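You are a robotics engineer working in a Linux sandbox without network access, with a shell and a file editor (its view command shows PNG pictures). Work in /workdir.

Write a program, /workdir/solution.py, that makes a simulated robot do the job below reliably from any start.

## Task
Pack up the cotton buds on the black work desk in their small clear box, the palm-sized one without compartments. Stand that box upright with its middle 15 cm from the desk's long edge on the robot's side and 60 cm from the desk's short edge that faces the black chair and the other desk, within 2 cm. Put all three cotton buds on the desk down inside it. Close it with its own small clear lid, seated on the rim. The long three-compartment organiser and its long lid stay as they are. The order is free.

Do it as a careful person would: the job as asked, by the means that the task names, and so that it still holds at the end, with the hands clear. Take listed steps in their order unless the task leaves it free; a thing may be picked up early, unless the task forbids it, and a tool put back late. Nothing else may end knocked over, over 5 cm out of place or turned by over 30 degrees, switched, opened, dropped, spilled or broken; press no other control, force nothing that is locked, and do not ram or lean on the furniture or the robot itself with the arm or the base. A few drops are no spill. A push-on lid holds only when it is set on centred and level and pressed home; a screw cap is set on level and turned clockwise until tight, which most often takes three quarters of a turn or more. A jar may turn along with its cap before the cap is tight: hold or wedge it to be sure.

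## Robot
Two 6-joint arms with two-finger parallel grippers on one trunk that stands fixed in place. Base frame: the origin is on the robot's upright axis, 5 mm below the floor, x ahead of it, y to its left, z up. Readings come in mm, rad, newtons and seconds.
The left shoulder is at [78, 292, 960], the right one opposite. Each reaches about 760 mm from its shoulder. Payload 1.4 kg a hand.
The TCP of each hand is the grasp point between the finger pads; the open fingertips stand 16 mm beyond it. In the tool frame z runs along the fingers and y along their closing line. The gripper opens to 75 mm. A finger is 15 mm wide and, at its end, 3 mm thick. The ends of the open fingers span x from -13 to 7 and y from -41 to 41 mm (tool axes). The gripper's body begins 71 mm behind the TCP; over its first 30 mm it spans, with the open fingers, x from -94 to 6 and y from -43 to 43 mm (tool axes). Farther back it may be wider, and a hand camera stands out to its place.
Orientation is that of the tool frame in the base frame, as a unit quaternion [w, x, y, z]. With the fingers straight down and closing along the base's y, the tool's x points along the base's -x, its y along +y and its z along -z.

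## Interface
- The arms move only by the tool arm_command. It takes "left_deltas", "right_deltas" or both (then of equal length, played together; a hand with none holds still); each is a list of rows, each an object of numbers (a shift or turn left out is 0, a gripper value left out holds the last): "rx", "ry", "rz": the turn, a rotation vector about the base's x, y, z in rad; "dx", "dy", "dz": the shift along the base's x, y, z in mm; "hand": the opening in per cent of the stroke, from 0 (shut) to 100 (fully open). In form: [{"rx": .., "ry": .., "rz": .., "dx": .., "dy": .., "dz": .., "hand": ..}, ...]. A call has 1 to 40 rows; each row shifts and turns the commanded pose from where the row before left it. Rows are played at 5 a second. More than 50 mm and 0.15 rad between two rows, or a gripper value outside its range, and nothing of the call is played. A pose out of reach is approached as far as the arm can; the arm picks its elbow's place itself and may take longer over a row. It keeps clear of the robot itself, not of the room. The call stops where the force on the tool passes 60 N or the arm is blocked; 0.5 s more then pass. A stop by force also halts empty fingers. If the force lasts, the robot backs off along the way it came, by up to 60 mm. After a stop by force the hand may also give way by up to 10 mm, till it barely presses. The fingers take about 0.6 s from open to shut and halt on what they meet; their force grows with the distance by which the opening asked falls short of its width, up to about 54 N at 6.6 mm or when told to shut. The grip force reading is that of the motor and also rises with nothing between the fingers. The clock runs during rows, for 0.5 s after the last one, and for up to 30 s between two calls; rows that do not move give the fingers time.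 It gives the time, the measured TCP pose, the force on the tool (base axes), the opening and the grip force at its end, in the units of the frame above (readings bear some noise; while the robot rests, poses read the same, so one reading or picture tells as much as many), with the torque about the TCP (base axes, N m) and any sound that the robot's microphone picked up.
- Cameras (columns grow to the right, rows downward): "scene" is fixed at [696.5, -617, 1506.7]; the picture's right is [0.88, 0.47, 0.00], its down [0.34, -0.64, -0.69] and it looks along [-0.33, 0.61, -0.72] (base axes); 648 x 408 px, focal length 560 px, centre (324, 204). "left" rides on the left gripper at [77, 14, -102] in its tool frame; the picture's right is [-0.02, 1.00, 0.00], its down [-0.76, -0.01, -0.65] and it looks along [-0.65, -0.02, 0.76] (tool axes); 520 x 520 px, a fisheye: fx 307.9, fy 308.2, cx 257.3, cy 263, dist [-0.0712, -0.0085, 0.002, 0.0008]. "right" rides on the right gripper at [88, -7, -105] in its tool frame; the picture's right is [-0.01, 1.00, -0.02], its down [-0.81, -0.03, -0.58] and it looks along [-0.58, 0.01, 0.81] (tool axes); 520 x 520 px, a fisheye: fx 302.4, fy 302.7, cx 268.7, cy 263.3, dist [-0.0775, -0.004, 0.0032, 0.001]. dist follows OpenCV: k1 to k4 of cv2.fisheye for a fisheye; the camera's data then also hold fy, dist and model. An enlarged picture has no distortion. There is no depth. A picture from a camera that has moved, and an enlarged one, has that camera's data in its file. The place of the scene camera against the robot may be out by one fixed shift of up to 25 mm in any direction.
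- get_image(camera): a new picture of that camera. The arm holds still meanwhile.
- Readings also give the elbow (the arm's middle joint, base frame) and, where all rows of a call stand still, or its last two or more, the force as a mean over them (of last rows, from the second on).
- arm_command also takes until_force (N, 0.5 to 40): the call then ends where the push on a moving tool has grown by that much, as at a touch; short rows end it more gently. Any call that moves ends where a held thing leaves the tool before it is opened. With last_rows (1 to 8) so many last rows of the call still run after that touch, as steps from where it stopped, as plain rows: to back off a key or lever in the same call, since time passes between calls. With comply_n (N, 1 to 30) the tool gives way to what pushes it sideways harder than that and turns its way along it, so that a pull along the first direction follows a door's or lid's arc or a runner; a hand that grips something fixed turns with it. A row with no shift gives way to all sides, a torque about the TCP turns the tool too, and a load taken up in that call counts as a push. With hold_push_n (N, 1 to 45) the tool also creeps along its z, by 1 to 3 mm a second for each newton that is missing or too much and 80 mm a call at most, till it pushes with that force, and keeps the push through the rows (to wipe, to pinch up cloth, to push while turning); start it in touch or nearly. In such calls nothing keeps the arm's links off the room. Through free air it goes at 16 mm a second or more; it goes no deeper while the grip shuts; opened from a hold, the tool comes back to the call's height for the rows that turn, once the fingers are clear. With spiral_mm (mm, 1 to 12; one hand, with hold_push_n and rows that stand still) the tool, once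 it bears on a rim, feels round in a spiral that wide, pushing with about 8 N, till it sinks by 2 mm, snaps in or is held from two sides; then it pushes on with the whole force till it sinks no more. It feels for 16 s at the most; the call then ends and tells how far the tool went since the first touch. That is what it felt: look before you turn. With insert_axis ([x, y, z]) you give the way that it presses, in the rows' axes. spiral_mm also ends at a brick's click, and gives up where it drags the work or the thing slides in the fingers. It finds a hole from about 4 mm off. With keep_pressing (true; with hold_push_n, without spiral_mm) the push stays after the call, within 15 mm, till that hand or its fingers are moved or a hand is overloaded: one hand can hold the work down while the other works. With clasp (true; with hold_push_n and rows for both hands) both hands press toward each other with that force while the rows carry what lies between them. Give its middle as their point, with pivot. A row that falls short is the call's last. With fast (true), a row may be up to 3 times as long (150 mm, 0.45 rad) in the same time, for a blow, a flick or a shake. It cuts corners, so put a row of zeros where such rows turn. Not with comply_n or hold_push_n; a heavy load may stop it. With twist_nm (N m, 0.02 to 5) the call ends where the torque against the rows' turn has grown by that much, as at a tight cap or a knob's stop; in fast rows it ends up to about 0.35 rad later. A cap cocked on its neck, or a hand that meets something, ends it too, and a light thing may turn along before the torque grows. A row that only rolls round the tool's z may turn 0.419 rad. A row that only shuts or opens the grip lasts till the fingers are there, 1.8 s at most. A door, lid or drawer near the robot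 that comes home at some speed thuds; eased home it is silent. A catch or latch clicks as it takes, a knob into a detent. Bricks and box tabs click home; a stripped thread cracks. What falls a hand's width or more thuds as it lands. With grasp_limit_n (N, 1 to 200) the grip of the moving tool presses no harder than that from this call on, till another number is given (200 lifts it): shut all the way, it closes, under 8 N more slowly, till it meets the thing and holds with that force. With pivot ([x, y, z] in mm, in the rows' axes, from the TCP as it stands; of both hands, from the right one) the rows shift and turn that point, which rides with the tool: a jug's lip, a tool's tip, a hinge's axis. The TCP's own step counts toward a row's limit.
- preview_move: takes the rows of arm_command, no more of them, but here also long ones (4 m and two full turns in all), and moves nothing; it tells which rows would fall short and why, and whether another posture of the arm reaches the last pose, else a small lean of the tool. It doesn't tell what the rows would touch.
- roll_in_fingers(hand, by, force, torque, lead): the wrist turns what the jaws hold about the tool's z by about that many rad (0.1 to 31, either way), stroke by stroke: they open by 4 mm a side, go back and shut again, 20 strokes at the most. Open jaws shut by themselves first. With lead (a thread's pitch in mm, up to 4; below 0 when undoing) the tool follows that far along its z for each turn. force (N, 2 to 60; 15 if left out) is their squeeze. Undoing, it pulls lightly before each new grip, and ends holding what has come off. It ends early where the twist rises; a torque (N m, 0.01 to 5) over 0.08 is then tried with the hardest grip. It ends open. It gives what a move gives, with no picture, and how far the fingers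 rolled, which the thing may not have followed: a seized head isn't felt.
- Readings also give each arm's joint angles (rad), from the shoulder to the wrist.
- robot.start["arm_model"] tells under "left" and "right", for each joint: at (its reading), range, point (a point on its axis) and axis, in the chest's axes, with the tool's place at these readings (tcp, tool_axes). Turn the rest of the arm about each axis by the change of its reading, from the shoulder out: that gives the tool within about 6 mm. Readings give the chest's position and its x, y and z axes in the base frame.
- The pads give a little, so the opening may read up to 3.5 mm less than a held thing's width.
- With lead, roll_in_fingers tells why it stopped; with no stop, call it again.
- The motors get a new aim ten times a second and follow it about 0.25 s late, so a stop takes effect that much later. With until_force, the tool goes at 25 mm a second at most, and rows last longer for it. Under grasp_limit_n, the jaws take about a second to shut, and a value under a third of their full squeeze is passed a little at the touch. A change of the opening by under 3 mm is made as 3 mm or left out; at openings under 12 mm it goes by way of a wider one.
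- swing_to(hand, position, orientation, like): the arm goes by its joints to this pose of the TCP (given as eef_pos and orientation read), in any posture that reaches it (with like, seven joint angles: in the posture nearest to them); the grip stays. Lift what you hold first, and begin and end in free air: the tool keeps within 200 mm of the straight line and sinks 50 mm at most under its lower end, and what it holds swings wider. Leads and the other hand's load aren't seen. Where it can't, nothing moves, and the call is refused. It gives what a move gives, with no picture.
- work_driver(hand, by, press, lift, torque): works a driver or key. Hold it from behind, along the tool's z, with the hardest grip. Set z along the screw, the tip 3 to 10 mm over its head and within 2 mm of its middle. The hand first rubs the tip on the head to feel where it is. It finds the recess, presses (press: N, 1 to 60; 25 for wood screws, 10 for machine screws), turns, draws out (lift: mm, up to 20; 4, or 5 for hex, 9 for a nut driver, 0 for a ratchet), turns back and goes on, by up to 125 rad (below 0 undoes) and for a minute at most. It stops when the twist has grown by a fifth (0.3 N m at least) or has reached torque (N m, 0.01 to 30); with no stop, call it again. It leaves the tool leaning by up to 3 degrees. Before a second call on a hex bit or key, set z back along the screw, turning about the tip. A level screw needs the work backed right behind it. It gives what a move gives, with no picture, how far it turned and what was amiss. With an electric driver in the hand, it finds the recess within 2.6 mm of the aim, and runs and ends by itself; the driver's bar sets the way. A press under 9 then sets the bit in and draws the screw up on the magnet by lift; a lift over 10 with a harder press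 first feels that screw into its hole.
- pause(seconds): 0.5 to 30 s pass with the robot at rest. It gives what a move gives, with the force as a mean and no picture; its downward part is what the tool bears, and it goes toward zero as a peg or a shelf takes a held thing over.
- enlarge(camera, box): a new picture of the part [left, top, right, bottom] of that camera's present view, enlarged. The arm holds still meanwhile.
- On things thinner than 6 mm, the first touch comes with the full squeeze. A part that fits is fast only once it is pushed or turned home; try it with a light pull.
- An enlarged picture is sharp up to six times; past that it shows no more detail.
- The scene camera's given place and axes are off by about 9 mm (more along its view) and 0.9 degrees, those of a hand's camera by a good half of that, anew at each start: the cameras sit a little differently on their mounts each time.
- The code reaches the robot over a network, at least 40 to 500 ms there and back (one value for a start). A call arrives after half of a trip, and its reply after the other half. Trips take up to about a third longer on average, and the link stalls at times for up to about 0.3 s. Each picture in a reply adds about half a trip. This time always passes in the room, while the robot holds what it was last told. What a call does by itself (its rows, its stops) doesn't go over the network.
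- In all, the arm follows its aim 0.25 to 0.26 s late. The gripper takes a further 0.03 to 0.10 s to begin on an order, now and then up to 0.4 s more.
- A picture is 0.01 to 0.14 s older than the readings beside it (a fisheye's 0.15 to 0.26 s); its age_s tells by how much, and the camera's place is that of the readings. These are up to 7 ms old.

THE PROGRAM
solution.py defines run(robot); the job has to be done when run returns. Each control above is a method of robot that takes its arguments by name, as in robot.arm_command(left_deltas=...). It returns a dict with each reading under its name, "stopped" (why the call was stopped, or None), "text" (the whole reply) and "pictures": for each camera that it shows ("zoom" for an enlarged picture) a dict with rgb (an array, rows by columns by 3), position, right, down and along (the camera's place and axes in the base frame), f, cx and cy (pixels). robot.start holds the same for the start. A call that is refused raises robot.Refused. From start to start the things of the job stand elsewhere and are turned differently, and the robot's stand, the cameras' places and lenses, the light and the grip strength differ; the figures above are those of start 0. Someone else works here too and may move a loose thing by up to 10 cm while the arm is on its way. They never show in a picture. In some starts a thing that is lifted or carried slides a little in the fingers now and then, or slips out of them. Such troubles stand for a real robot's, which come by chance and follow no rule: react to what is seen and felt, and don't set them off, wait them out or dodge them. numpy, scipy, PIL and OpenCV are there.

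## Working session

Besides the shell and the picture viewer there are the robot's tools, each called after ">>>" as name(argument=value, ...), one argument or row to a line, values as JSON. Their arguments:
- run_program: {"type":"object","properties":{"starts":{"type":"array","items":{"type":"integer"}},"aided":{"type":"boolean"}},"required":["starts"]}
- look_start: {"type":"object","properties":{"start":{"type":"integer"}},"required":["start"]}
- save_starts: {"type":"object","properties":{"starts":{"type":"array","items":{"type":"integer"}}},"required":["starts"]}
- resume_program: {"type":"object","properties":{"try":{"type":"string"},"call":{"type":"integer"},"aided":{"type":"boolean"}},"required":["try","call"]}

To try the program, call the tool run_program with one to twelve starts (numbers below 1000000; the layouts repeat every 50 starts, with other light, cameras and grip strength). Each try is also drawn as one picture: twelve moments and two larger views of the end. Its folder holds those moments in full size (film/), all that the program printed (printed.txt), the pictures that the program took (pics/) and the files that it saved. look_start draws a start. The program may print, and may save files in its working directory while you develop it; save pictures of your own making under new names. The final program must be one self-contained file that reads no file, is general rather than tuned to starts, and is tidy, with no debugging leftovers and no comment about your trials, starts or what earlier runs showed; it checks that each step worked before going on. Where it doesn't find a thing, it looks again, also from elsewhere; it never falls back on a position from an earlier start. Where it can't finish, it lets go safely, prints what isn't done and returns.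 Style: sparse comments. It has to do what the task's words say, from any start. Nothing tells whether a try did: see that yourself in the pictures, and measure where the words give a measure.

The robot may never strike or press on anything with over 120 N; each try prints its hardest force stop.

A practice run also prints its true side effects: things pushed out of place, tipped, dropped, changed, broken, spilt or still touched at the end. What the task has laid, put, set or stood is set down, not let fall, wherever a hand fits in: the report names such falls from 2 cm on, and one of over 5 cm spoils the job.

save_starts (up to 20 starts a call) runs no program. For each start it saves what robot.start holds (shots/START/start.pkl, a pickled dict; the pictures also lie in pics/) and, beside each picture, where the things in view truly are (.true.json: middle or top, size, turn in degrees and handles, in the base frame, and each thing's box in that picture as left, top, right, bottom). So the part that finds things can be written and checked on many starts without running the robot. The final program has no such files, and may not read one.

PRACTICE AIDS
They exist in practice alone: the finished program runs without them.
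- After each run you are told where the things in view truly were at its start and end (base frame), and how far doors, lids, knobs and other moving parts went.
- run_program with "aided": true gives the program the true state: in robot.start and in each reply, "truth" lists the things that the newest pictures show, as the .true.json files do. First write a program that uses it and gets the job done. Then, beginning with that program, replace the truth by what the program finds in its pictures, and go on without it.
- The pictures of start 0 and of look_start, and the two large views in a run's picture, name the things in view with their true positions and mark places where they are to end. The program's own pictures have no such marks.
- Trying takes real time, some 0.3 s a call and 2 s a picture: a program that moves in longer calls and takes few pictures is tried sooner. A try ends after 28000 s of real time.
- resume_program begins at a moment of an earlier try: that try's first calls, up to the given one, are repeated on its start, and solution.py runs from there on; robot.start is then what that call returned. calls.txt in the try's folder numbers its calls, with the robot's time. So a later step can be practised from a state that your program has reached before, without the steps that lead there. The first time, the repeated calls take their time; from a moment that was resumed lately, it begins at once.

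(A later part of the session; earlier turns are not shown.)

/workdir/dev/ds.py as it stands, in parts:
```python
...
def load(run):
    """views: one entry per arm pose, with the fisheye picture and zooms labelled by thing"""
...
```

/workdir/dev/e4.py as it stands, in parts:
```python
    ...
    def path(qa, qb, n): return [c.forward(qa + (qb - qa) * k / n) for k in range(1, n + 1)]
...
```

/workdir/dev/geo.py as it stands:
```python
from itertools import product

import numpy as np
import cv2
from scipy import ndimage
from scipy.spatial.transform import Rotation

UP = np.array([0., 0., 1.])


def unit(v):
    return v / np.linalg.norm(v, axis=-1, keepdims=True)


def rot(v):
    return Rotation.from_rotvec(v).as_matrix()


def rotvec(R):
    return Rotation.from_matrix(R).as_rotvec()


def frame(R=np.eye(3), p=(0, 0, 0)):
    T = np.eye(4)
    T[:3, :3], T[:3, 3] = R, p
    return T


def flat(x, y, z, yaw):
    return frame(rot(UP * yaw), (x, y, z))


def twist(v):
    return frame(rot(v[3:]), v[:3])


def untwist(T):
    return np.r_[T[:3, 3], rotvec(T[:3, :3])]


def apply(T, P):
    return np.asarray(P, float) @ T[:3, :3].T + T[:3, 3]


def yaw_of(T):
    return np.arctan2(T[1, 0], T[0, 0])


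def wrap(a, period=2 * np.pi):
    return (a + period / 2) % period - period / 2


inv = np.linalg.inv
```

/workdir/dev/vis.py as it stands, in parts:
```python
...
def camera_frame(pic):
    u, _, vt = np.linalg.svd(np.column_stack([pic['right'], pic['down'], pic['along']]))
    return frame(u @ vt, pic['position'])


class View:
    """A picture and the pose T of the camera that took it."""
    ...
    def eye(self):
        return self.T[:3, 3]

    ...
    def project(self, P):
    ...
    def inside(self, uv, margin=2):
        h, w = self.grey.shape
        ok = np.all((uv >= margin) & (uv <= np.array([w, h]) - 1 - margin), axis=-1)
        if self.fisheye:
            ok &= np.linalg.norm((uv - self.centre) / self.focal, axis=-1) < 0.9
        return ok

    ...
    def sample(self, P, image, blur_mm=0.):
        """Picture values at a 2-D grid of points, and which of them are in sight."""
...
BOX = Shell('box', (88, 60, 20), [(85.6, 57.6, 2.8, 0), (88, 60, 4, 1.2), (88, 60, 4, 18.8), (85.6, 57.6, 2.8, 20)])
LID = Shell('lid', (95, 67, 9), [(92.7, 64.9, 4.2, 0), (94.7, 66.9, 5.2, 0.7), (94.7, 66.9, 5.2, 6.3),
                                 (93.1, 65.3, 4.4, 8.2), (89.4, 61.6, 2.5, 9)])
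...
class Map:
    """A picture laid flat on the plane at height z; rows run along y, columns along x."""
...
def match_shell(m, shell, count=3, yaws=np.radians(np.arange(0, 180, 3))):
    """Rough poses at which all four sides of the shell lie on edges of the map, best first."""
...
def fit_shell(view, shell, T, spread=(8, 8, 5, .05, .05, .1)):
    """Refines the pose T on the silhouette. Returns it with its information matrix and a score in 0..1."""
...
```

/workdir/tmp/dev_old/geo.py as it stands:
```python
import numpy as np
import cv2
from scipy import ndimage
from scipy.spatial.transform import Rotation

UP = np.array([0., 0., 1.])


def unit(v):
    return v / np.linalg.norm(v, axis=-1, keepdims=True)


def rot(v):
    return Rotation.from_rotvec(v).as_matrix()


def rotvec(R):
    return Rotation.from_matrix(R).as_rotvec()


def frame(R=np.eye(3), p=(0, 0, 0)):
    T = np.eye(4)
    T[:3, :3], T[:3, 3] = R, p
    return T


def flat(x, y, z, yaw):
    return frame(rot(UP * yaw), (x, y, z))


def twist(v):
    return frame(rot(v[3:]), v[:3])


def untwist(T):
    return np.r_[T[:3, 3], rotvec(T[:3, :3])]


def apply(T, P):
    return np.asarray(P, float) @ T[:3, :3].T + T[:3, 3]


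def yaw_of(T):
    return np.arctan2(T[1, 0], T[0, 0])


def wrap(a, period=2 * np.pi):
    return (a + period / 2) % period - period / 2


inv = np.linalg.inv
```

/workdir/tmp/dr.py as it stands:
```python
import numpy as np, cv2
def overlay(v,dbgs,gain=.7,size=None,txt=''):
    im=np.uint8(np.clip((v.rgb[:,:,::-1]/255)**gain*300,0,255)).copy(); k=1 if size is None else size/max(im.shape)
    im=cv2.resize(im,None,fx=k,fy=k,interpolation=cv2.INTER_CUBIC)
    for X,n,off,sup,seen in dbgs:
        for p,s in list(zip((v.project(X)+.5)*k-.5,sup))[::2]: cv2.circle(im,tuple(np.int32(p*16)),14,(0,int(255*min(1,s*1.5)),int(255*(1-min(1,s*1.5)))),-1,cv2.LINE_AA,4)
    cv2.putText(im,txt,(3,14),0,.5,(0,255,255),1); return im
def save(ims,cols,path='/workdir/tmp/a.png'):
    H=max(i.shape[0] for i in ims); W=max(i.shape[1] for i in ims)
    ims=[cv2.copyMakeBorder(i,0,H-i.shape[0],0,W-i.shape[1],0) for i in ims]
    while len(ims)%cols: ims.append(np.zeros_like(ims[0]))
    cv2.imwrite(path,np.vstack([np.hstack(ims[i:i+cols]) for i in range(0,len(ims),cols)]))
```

View /workdir/tmp/a.png

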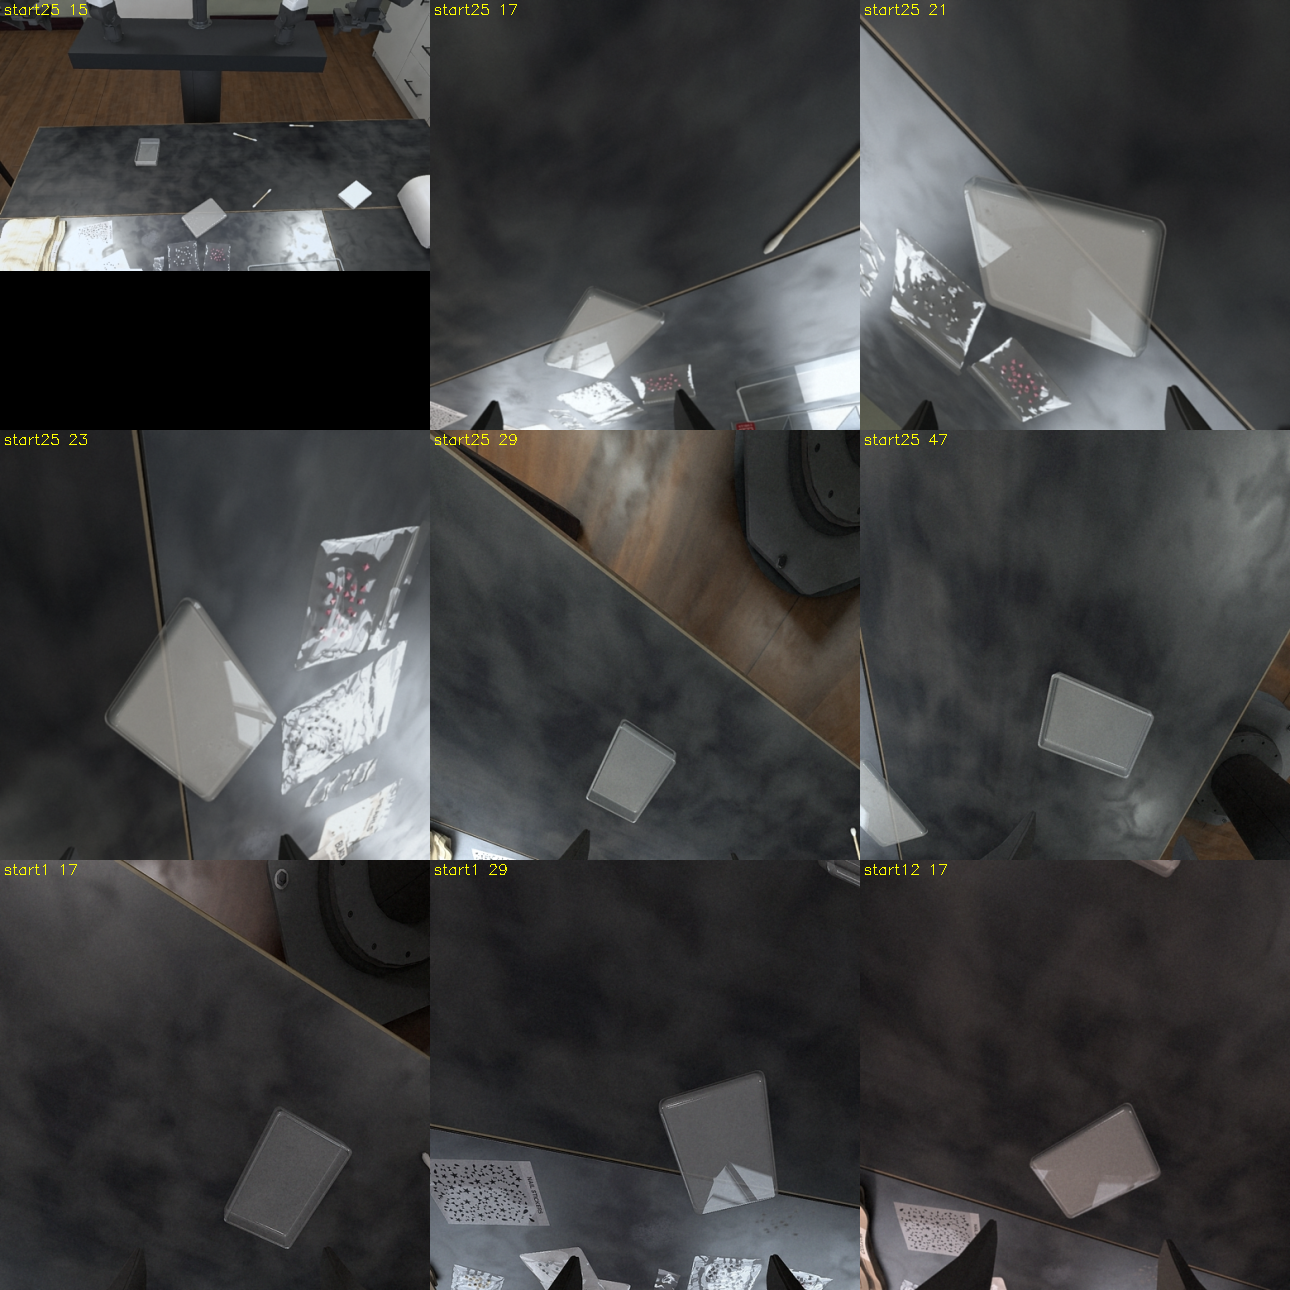

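```bash
cd /workdir && cat > tmp/idv.py <<'E'
import sys,pickle,glob; sys.path.insert(0,'dev')
from vis import *
D=[]
for d in sorted(glob.glob('runs/01[2367]*')):
    try: L=pickle.load(open(d+'/log.pkl','rb'))
    except Exception: continue
    st=L[0][2]
    if 'truth' not in st: continue
    for i,(n,k,r) in enumerate(L[:60 if '017' in d or '016' in d else 26]):
        if n!='enlarge': continue
        pic=r['pictures']['zoom']; v=View(pic,camera_frame(pic))
        for sh,nm in ((BOX,'cotton bud box'),(LID,'cotton bud box lid')):
            t=[t for t in st['truth'] if t['name']==nm][0]; T=flat(*t['centre'][:2],t['foot_top_z'][0],np.radians(t['yaw']))
            if not v.inside(v.project(T[:3,3]),60) or v.eye[2]>1100 and k['camera']!='scene' and v.T[2,2]>-.3: continue
            m=Map(v,T[2,3],T[:2,3]-125,T[:2,3]+125,2.); out=[]
            for h in (BOX,LID):
                c=match_shell(m,h,2,yaw_of(T)+np.radians(np.arange(-12,13,3)))
                f=[fit_shell(v,h,fit_shell(v,h,S)[0]) for _,S in c]
                out.append(max(f,key=lambda f:f[2]) if f else (T,None,0))
            if max(o[2] for o in out)<.5: continue
            e=v.eye-T[:3,3]; j=int(sh is LID)
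            D.append((d[5:],i,k['camera'],sh.name,v,out))
            print(d[5:],i,k['camera'],sh.name,'d %d ang %d'%(np.linalg.norm(e),np.degrees(np.arccos(e[2]/np.linalg.norm(e)))),'right %.2f wrong %.2f'%(out[j][2],out[1-j][2]),'dz %.0f %.0f'%(out[j][0][2,3]-T[2,3],out[1-j][0][2,3]-T[2,3]),flush=True)
pickle.dump(D,open('tmp/idv.pkl','wb'))
E
python3 tmp/idv.py | sort -k4,4 -k6,6n | awk '{print}' | cut -c1-100
```

```text
017_start1 25 right box d 166 ang 16 right 0.84 wrong 0.67 dz -15 -18
017_start12 29 right box d 169 ang 14 right 0.82 wrong 0.64 dz -3 -5
017_start15 25 right box d 169 ang 15 right 0.75 wrong 0.59 dz 6 4
017_start1 21 right box d 196 ang 13 right 0.74 wrong 0.69 dz -15 -17
017_start12 25 right box d 196 ang 15 right 0.69 wrong 0.61 dz -4 -6
017_start1 23 right box d 197 ang 16 right 0.78 wrong 0.59 dz -14 -14
017_start12 27 right box d 197 ang 15 right 0.75 wrong 0.72 dz -2 -5
017_start15 23 right box d 198 ang 15 right 0.78 wrong 0.75 dz 7 5
017_start15 21 right box d 201 ang 14 right 0.75 wrong 0.66 dz 6 5
012_start16 16 right box d 202 ang 24 right 0.85 wrong 0.56 dz 0 -3
012_start13 16 right box d 203 ang 22 right 0.85 wrong 0.56 dz -4 -7
013_start13 16 right box d 203 ang 22 right 0.85 wrong 0.56 dz -4 -7
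012_start0 16 right box d 208 ang 24 right 0.83 wrong 0.58 dz -3 -7
012_start16 14 right box d 234 ang 20 right 0.88 wrong 0.67 dz 2 -2
012_start13 14 right box d 235 ang 19 right 0.86 wrong 0.65 dz -4 -9
013_start13 14 right box d 235 ang 19 right 0.86 wrong 0.65 dz -4 -9
012_start0 14 right box d 237 ang 20 right 0.84 wrong 0.64 dz -3 -7
012_start16 12 right box d 237 ang 20 right 0.85 wrong 0.79 dz 1 -2
012_start0 12 right box d 238 ang 20 right 0.78 wrong 0.72 dz -4 -7
012_start13 12 right box d 239 ang 18 right 0.83 wrong 0.79 dz -4 -7
013_start13 12 right box d 239 ang 18 right 0.83 wrong 0.79 dz -4 -7
017_start1 19 right box d 254 ang 15 right 0.77 wrong 0.49 dz -16 -4
017_start15 19 right box d 258 ang 14 right 0.78 wrong 0.63 dz 7 -1
017_start12 23 right box d 259 ang 15 right 0.73 wrong 0.58 dz -2 -4
017_start25 47 right box d 271 ang 13 right 0.83 wrong 0.81 dz -2 -8
017_start25 31 right box d 279 ang 14 right 0.82 wrong 0.80 dz -4 -12
017_start25 51 right box d 281 ang 13 right 0.86 wrong 0.84 dz -3 -10
012_start16 9 right box d 284 ang 17 right 0.84 wrong 0.61 dz 1 0
017_start25 45 right box d 284 ang 26 right 0.86 wrong 0.68 dz -1 -9
017_start1 17 right box d 285 ang 21 right 0.79 wrong 0.71 dz -14 -18
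017_start25 49 right box d 290 ang 23 right 0.85 wrong 0.62 dz -0 -1
012_start13 9 right box d 291 ang 16 right 0.83 wrong 0.57 dz -3 -5
013_start13 9 right box d 291 ang 16 right 0.83 wrong 0.57 dz -3 -5
017_start12 21 right box d 293 ang 19 right 0.74 wrong 0.57 dz -2 -4
017_start15 52 right box d 294 ang 22 right 0.75 wrong 0.72 dz 6 -3
017_start25 29 right box d 296 ang 27 right 0.85 wrong 0.61 dz -1 2
017_start15 17 right box d 300 ang 21 right 0.71 wrong 0.54 dz 8 9
012_start0 9 right box d 307 ang 17 right 0.86 wrong 0.62 dz -4 -6
016_start20 19 right box d 349 ang 10 right 0.89 wrong 0.51 dz -11 -5
016_start8 19 right box d 379 ang 16 right 0.83 wrong 0.58 dz -5 -2
016_start2 19 right box d 415 ang 30 right 0.95 wrong 0.84 dz -1 -3
016_start25 19 right box d 430 ang 31 right 0.88 wrong 0.79 dz 3 1
016_start18 19 right box d 457 ang 39 right 0.85 wrong 0.76 dz 6 7
016_start28 19 right box d 463 ang 40 right 0.77 wrong 0.69 dz 4 10
016_start18 27 left box d 482 ang 39 right 0.91 wrong 0.80 dz -10 -12
016_start18 29 left box d 482 ang 39 right 0.90 wrong 0.78 dz -10 -12
016_start28 27 left box d 562 ang 48 right 0.88 wrong 0.59 dz 9 -1
017_start1 37 scene box d 993 ang 51 right 0.66 wrong 0.71 dz 5 1
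017_start15 38 scene box d 1010 ang 33 right 0.63 wrong 0.83 dz 7 -4
017_start12 43 scene box d 1242 ang 42 right 0.84 wrong 0.58 dz 1 -1
017_start25 21 left lid d 234 ang 47 right 0.48 wrong 0.69 dz 4 7
017_start12 19 right lid d 246 ang 19 right 0.79 wrong 0.74 dz -1 3
017_start25 19 left lid d 254 ang 51 right 0.47 wrong 0.50 dz 7 0
017_start12 17 right lid d 281 ang 25 right 0.77 wrong 0.68 dz -0 3
017_start12 33 right lid d 283 ang 26 right 0.76 wrong 0.67 dz -0 2
017_start1 29 right lid d 284 ang 34 right 0.73 wrong 0.61 dz -8 3
017_start15 29 left lid d 295 ang 36 right 0.92 wrong 0.82 dz 6 2
012_start16 10 right lid d 323 ang 32 right 0.81 wrong 0.67 dz 7 8
012_start0 10 right lid d 357 ang 34 right 0.78 wrong 0.65 dz -7 -6
012_start13 10 right lid d 359 ang 38 right 0.80 wrong 0.65 dz -2 -0
013_start13 10 right lid d 359 ang 38 right 0.80 wrong 0.65 dz -2 -0
016_start18 20 right lid d 418 ang 32 right 0.82 wrong 0.62 dz 3 -4
016_start20 20 right lid d 426 ang 36 right 0.79 wrong 0.67 dz 8 9
016_start18 27 left lid d 571 ang 48 right 0.82 wrong 0.62 dz -11 -6
016_start25 20 right lid d 612 ang 53 right 0.67 wrong 0.39 dz 5 -0
016_start8 27 left lid d 626 ang 52 right 0.52 wrong 0.56 dz 1 -2
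016_start28 28 left lid d 649 ang 54 right 0.52 wrong 0.50 dz 2 -6
```

```bash
cd /workdir && cat > tmp/idv2.py <<'E'
import sys,pickle; sys.path[:0]=['dev','tmp']
from vis import *
from dr import save
D=pickle.load(open('tmp/idv.pkl','rb')); ims=[]
sel=[('start1',25),('start12',29),('start15',25),('start12',27),('start25',47),('start25',29),('start16',16),('start12',19),('start25',21),('start25',19),('start1',29),('start15',29)]
for s,i in sel:
    n,i,c,name,v,out=[d for d in D if d[0][4:]==s and d[1]==i and d[0][:3] in('017','012')][-1]
    T=out[name=='lid'][0]
    x,y=np.meshgrid(np.arange(-64,64,.3),np.arange(-50,50,.3)); P=apply(T,np.dstack([x,y,0*x]))
    g,_=v.sample(P,v.grey); lo,hi=np.percentile(g,(1,97)); im=np.uint8(np.clip((g-lo)/(hi-lo),0,1)*235); im=cv2.cvtColor(im,cv2.COLOR_GRAY2BGR)
    cv2.putText(im,f'{n[4:]} {i} {name}',(3,14),0,.5,(0,255,255),1); ims.append(im)
save(ims,3)
E
python3 tmp/idv2.py
```

```text
(no output)
```

View /workdir/tmp/a.png

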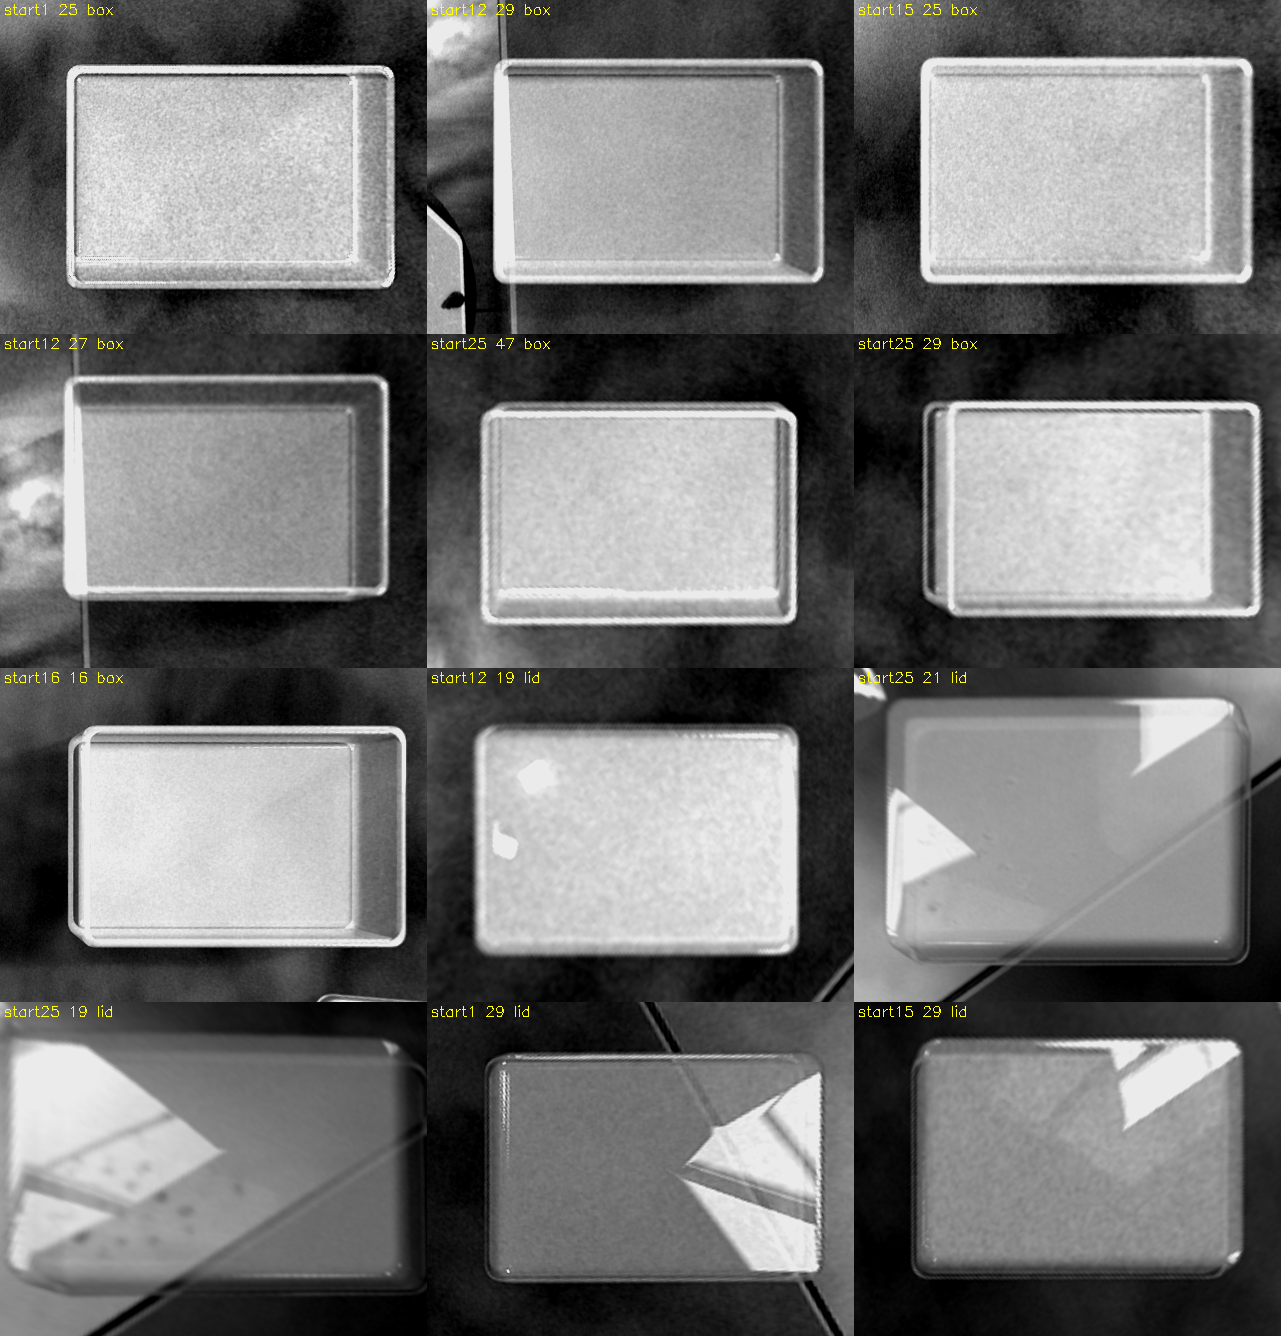

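```bash
cd /workdir && cat > tmp/idv3.py <<'E'
import sys,pickle; sys.path[:0]=['dev','tmp']
from vis import *
D=pickle.load(open('tmp/idv.pkl','rb'))
def rim(view,T):
    s=np.arange(-3.6,3.7,.2); out=[]
    for k in range(4):
        a,b=BOX.size[k%2]/2-1.2,BOX.size[1-k%2]/2-5
        x,y=np.meshgrid(a+s,np.linspace(-b,b,120))
        g=view.sample(apply(T@flat(0,0,20,k*np.pi/2),np.dstack([x,y,0*x])),view.grey,.2)[0]
        lv=np.log(g.reshape(6,20,-1).mean(axis=1)+15)
        out.append(lv[:,abs(s)<1].max(axis=1)-np.maximum(lv[:,s<-1.3].mean(axis=1),lv[:,s>1.3].mean(axis=1)))
    return np.median(out,axis=1),np.median(out)
for n,i,c,name,v,out in sorted(D,key=lambda d:d[3]):
    T=out[0][0]; r=rim(v,T); print(n[4:],i,c,name,int(np.linalg.norm(v.eye-T[:3,3])),r[0].round(2),round(r[1],2))
E
python3 tmp/idv3.py
```

```text
start0 9 right box 308 [0.15 0.13 0.19 0.32] 0.17
start0 12 right box 239 [0.4  0.15 0.37 0.29] 0.3
start0 14 right box 239 [0.25 0.18 0.36 0.3 ] 0.29
start0 16 right box 209 [0.09 0.17 0.19 0.26] 0.18
start13 9 right box 297 [0.22 0.19 0.32 0.35] 0.27
start13 12 right box 244 [0.54 0.18 0.38 0.38] 0.38
start13 14 right box 242 [0.2  0.19 0.36 0.37] 0.3
start13 16 right box 209 [0.15 0.22 0.32 0.34] 0.27
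start16 9 right box 288 [0.45 0.19 0.2  0.31] 0.29
start16 12 right box 241 [0.51 0.15 0.28 0.21] 0.26
start16 14 right box 235 [0.59 0.15 0.4  0.37] 0.38
start16 16 right box 206 [0.36 0.09 0.18 0.28] 0.28
start13 9 right box 297 [0.22 0.19 0.32 0.35] 0.27
start13 12 right box 244 [0.54 0.18 0.38 0.38] 0.38
start13 14 right box 242 [0.2  0.19 0.36 0.37] 0.3
start13 16 right box 209 [0.15 0.22 0.32 0.34] 0.27
start18 19 right box 454 [0.28 0.1  0.15 0.12] 0.13
start18 27 left box 485 [0.35 0.09 0.38 0.09] 0.16
start18 29 left box 486 [0.35 0.1  0.39 0.09] 0.16
start2 19 right box 407 [0.49 0.15 0.26 0.08] 0.2
start20 19 right box 362 [0.49 0.12 0.17 0.4 ] 0.36
start25 19 right box 431 [0.5  0.15 0.32 0.13] 0.23
start28 19 right box 464 [0.18 0.03 0.24 0.1 ] 0.17
start28 27 left box 567 [0.26 0.17 0.25 0.15] 0.21
start8 19 right box 385 [0.17 0.11 0.14 0.32] 0.15
start1 17 right box 303 [0.34 0.15 0.28 0.16] 0.19
start1 19 right box 272 [0.17 0.17 0.13 0.29] 0.18
start1 21 right box 213 [0.17 0.42 0.33 0.35] 0.3
start1 23 right box 212 [0.18 0.16 0.17 0.34] 0.19
start1 25 right box 183 [0.14 0.11 0.23 0.31] 0.22
start1 37 scene box 1012 [0.04 0.   0.42 0.28] 0.17
start12 21 right box 296 [0.34 0.11 0.26 0.34] 0.32
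start12 23 right box 261 [0.39 0.1  0.31 0.41] 0.38
start12 25 right box 200 [0.61 0.13 0.07 0.31] 0.24
start12 27 right box 199 [0.54 0.24 0.12 0.5 ] 0.4
start12 29 right box 172 [0.41 0.13 0.07 0.46] 0.3
start12 43 scene box 1253 [ 0.02  0.17 -0.01  0.25] 0.02
start15 17 right box 292 [0.07 0.1  0.17 0.21] 0.15
start15 19 right box 251 [0.15 0.11 0.19 0.19] 0.17
start15 21 right box 196 [0.34 0.19 0.18 0.22] 0.21
start15 23 right box 191 [0.11 0.08 0.14 0.13] 0.12
start15 25 right box 164 [0.15 0.15 0.23 0.17] 0.15
start15 38 scene box 1021 [0.15 0.3  0.38 0.2 ] 0.23
start15 52 right box 289 [ 0.25  0.16 -0.    0.19] 0.16
start25 29 right box 299 [0.27 0.14 0.12 0.3 ] 0.25
start25 31 right box 284 [0.48 0.21 0.3  0.22] 0.28
start25 45 right box 287 [0.32 0.16 0.13 0.2 ] 0.19
start25 47 right box 275 [0.36 0.3  0.13 0.27] 0.29
start25 49 right box 292 [0.31 0.12 0.12 0.35] 0.26
start25 51 right box 286 [0.43 0.31 0.15 0.24] 0.26
start0 10 right lid 353 [ 0.02 -0.05 -0.03 -0.  ] -0.02
start13 10 right lid 360 [-0.01  0.2   0.   -0.  ] 0.0
start16 10 right lid 319 [-0.05 -0.    0.   -0.03] -0.01
start13 10 right lid 360 [-0.01  0.2   0.   -0.  ] 0.0
start18 20 right lid 422 [-0.04  0.    0.01  0.05] -0.0
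start18 27 left lid 556 [-0.01  0.    0.04 -0.07] -0.01
start20 20 right lid 423 [-0.04 -0.    0.12 -0.02] -0.0
start25 20 right lid 610 [ 0.02  0.   -0.    0.05] 0.01
start28 28 left lid 687 [-0.01  0.01 -0.   -0.01] -0.0
start8 27 left lid 654 [ 0.01  0.   -0.   -0.  ] -0.0
start1 29 right lid 282 [ 0.09 -0.01  0.    0.3 ] 0.02
start12 17 right lid 276 [ 0.06  0.05 -0.12  0.  ] -0.0
start12 19 right lid 241 [ 0.12 -0.1  -0.01 -0.02] -0.02
start12 33 right lid 279 [ 0.07  0.01 -0.12 -0.  ] -0.01
start15 29 left lid 293 [-0.04  0.   -0.01  0.05] -0.0
start25 19 left lid 283 [-0.   -0.02 -0.04 -0.04] -0.02
start25 21 left lid 233 [ 0.    0.    0.02 -0.04] -0.0
```

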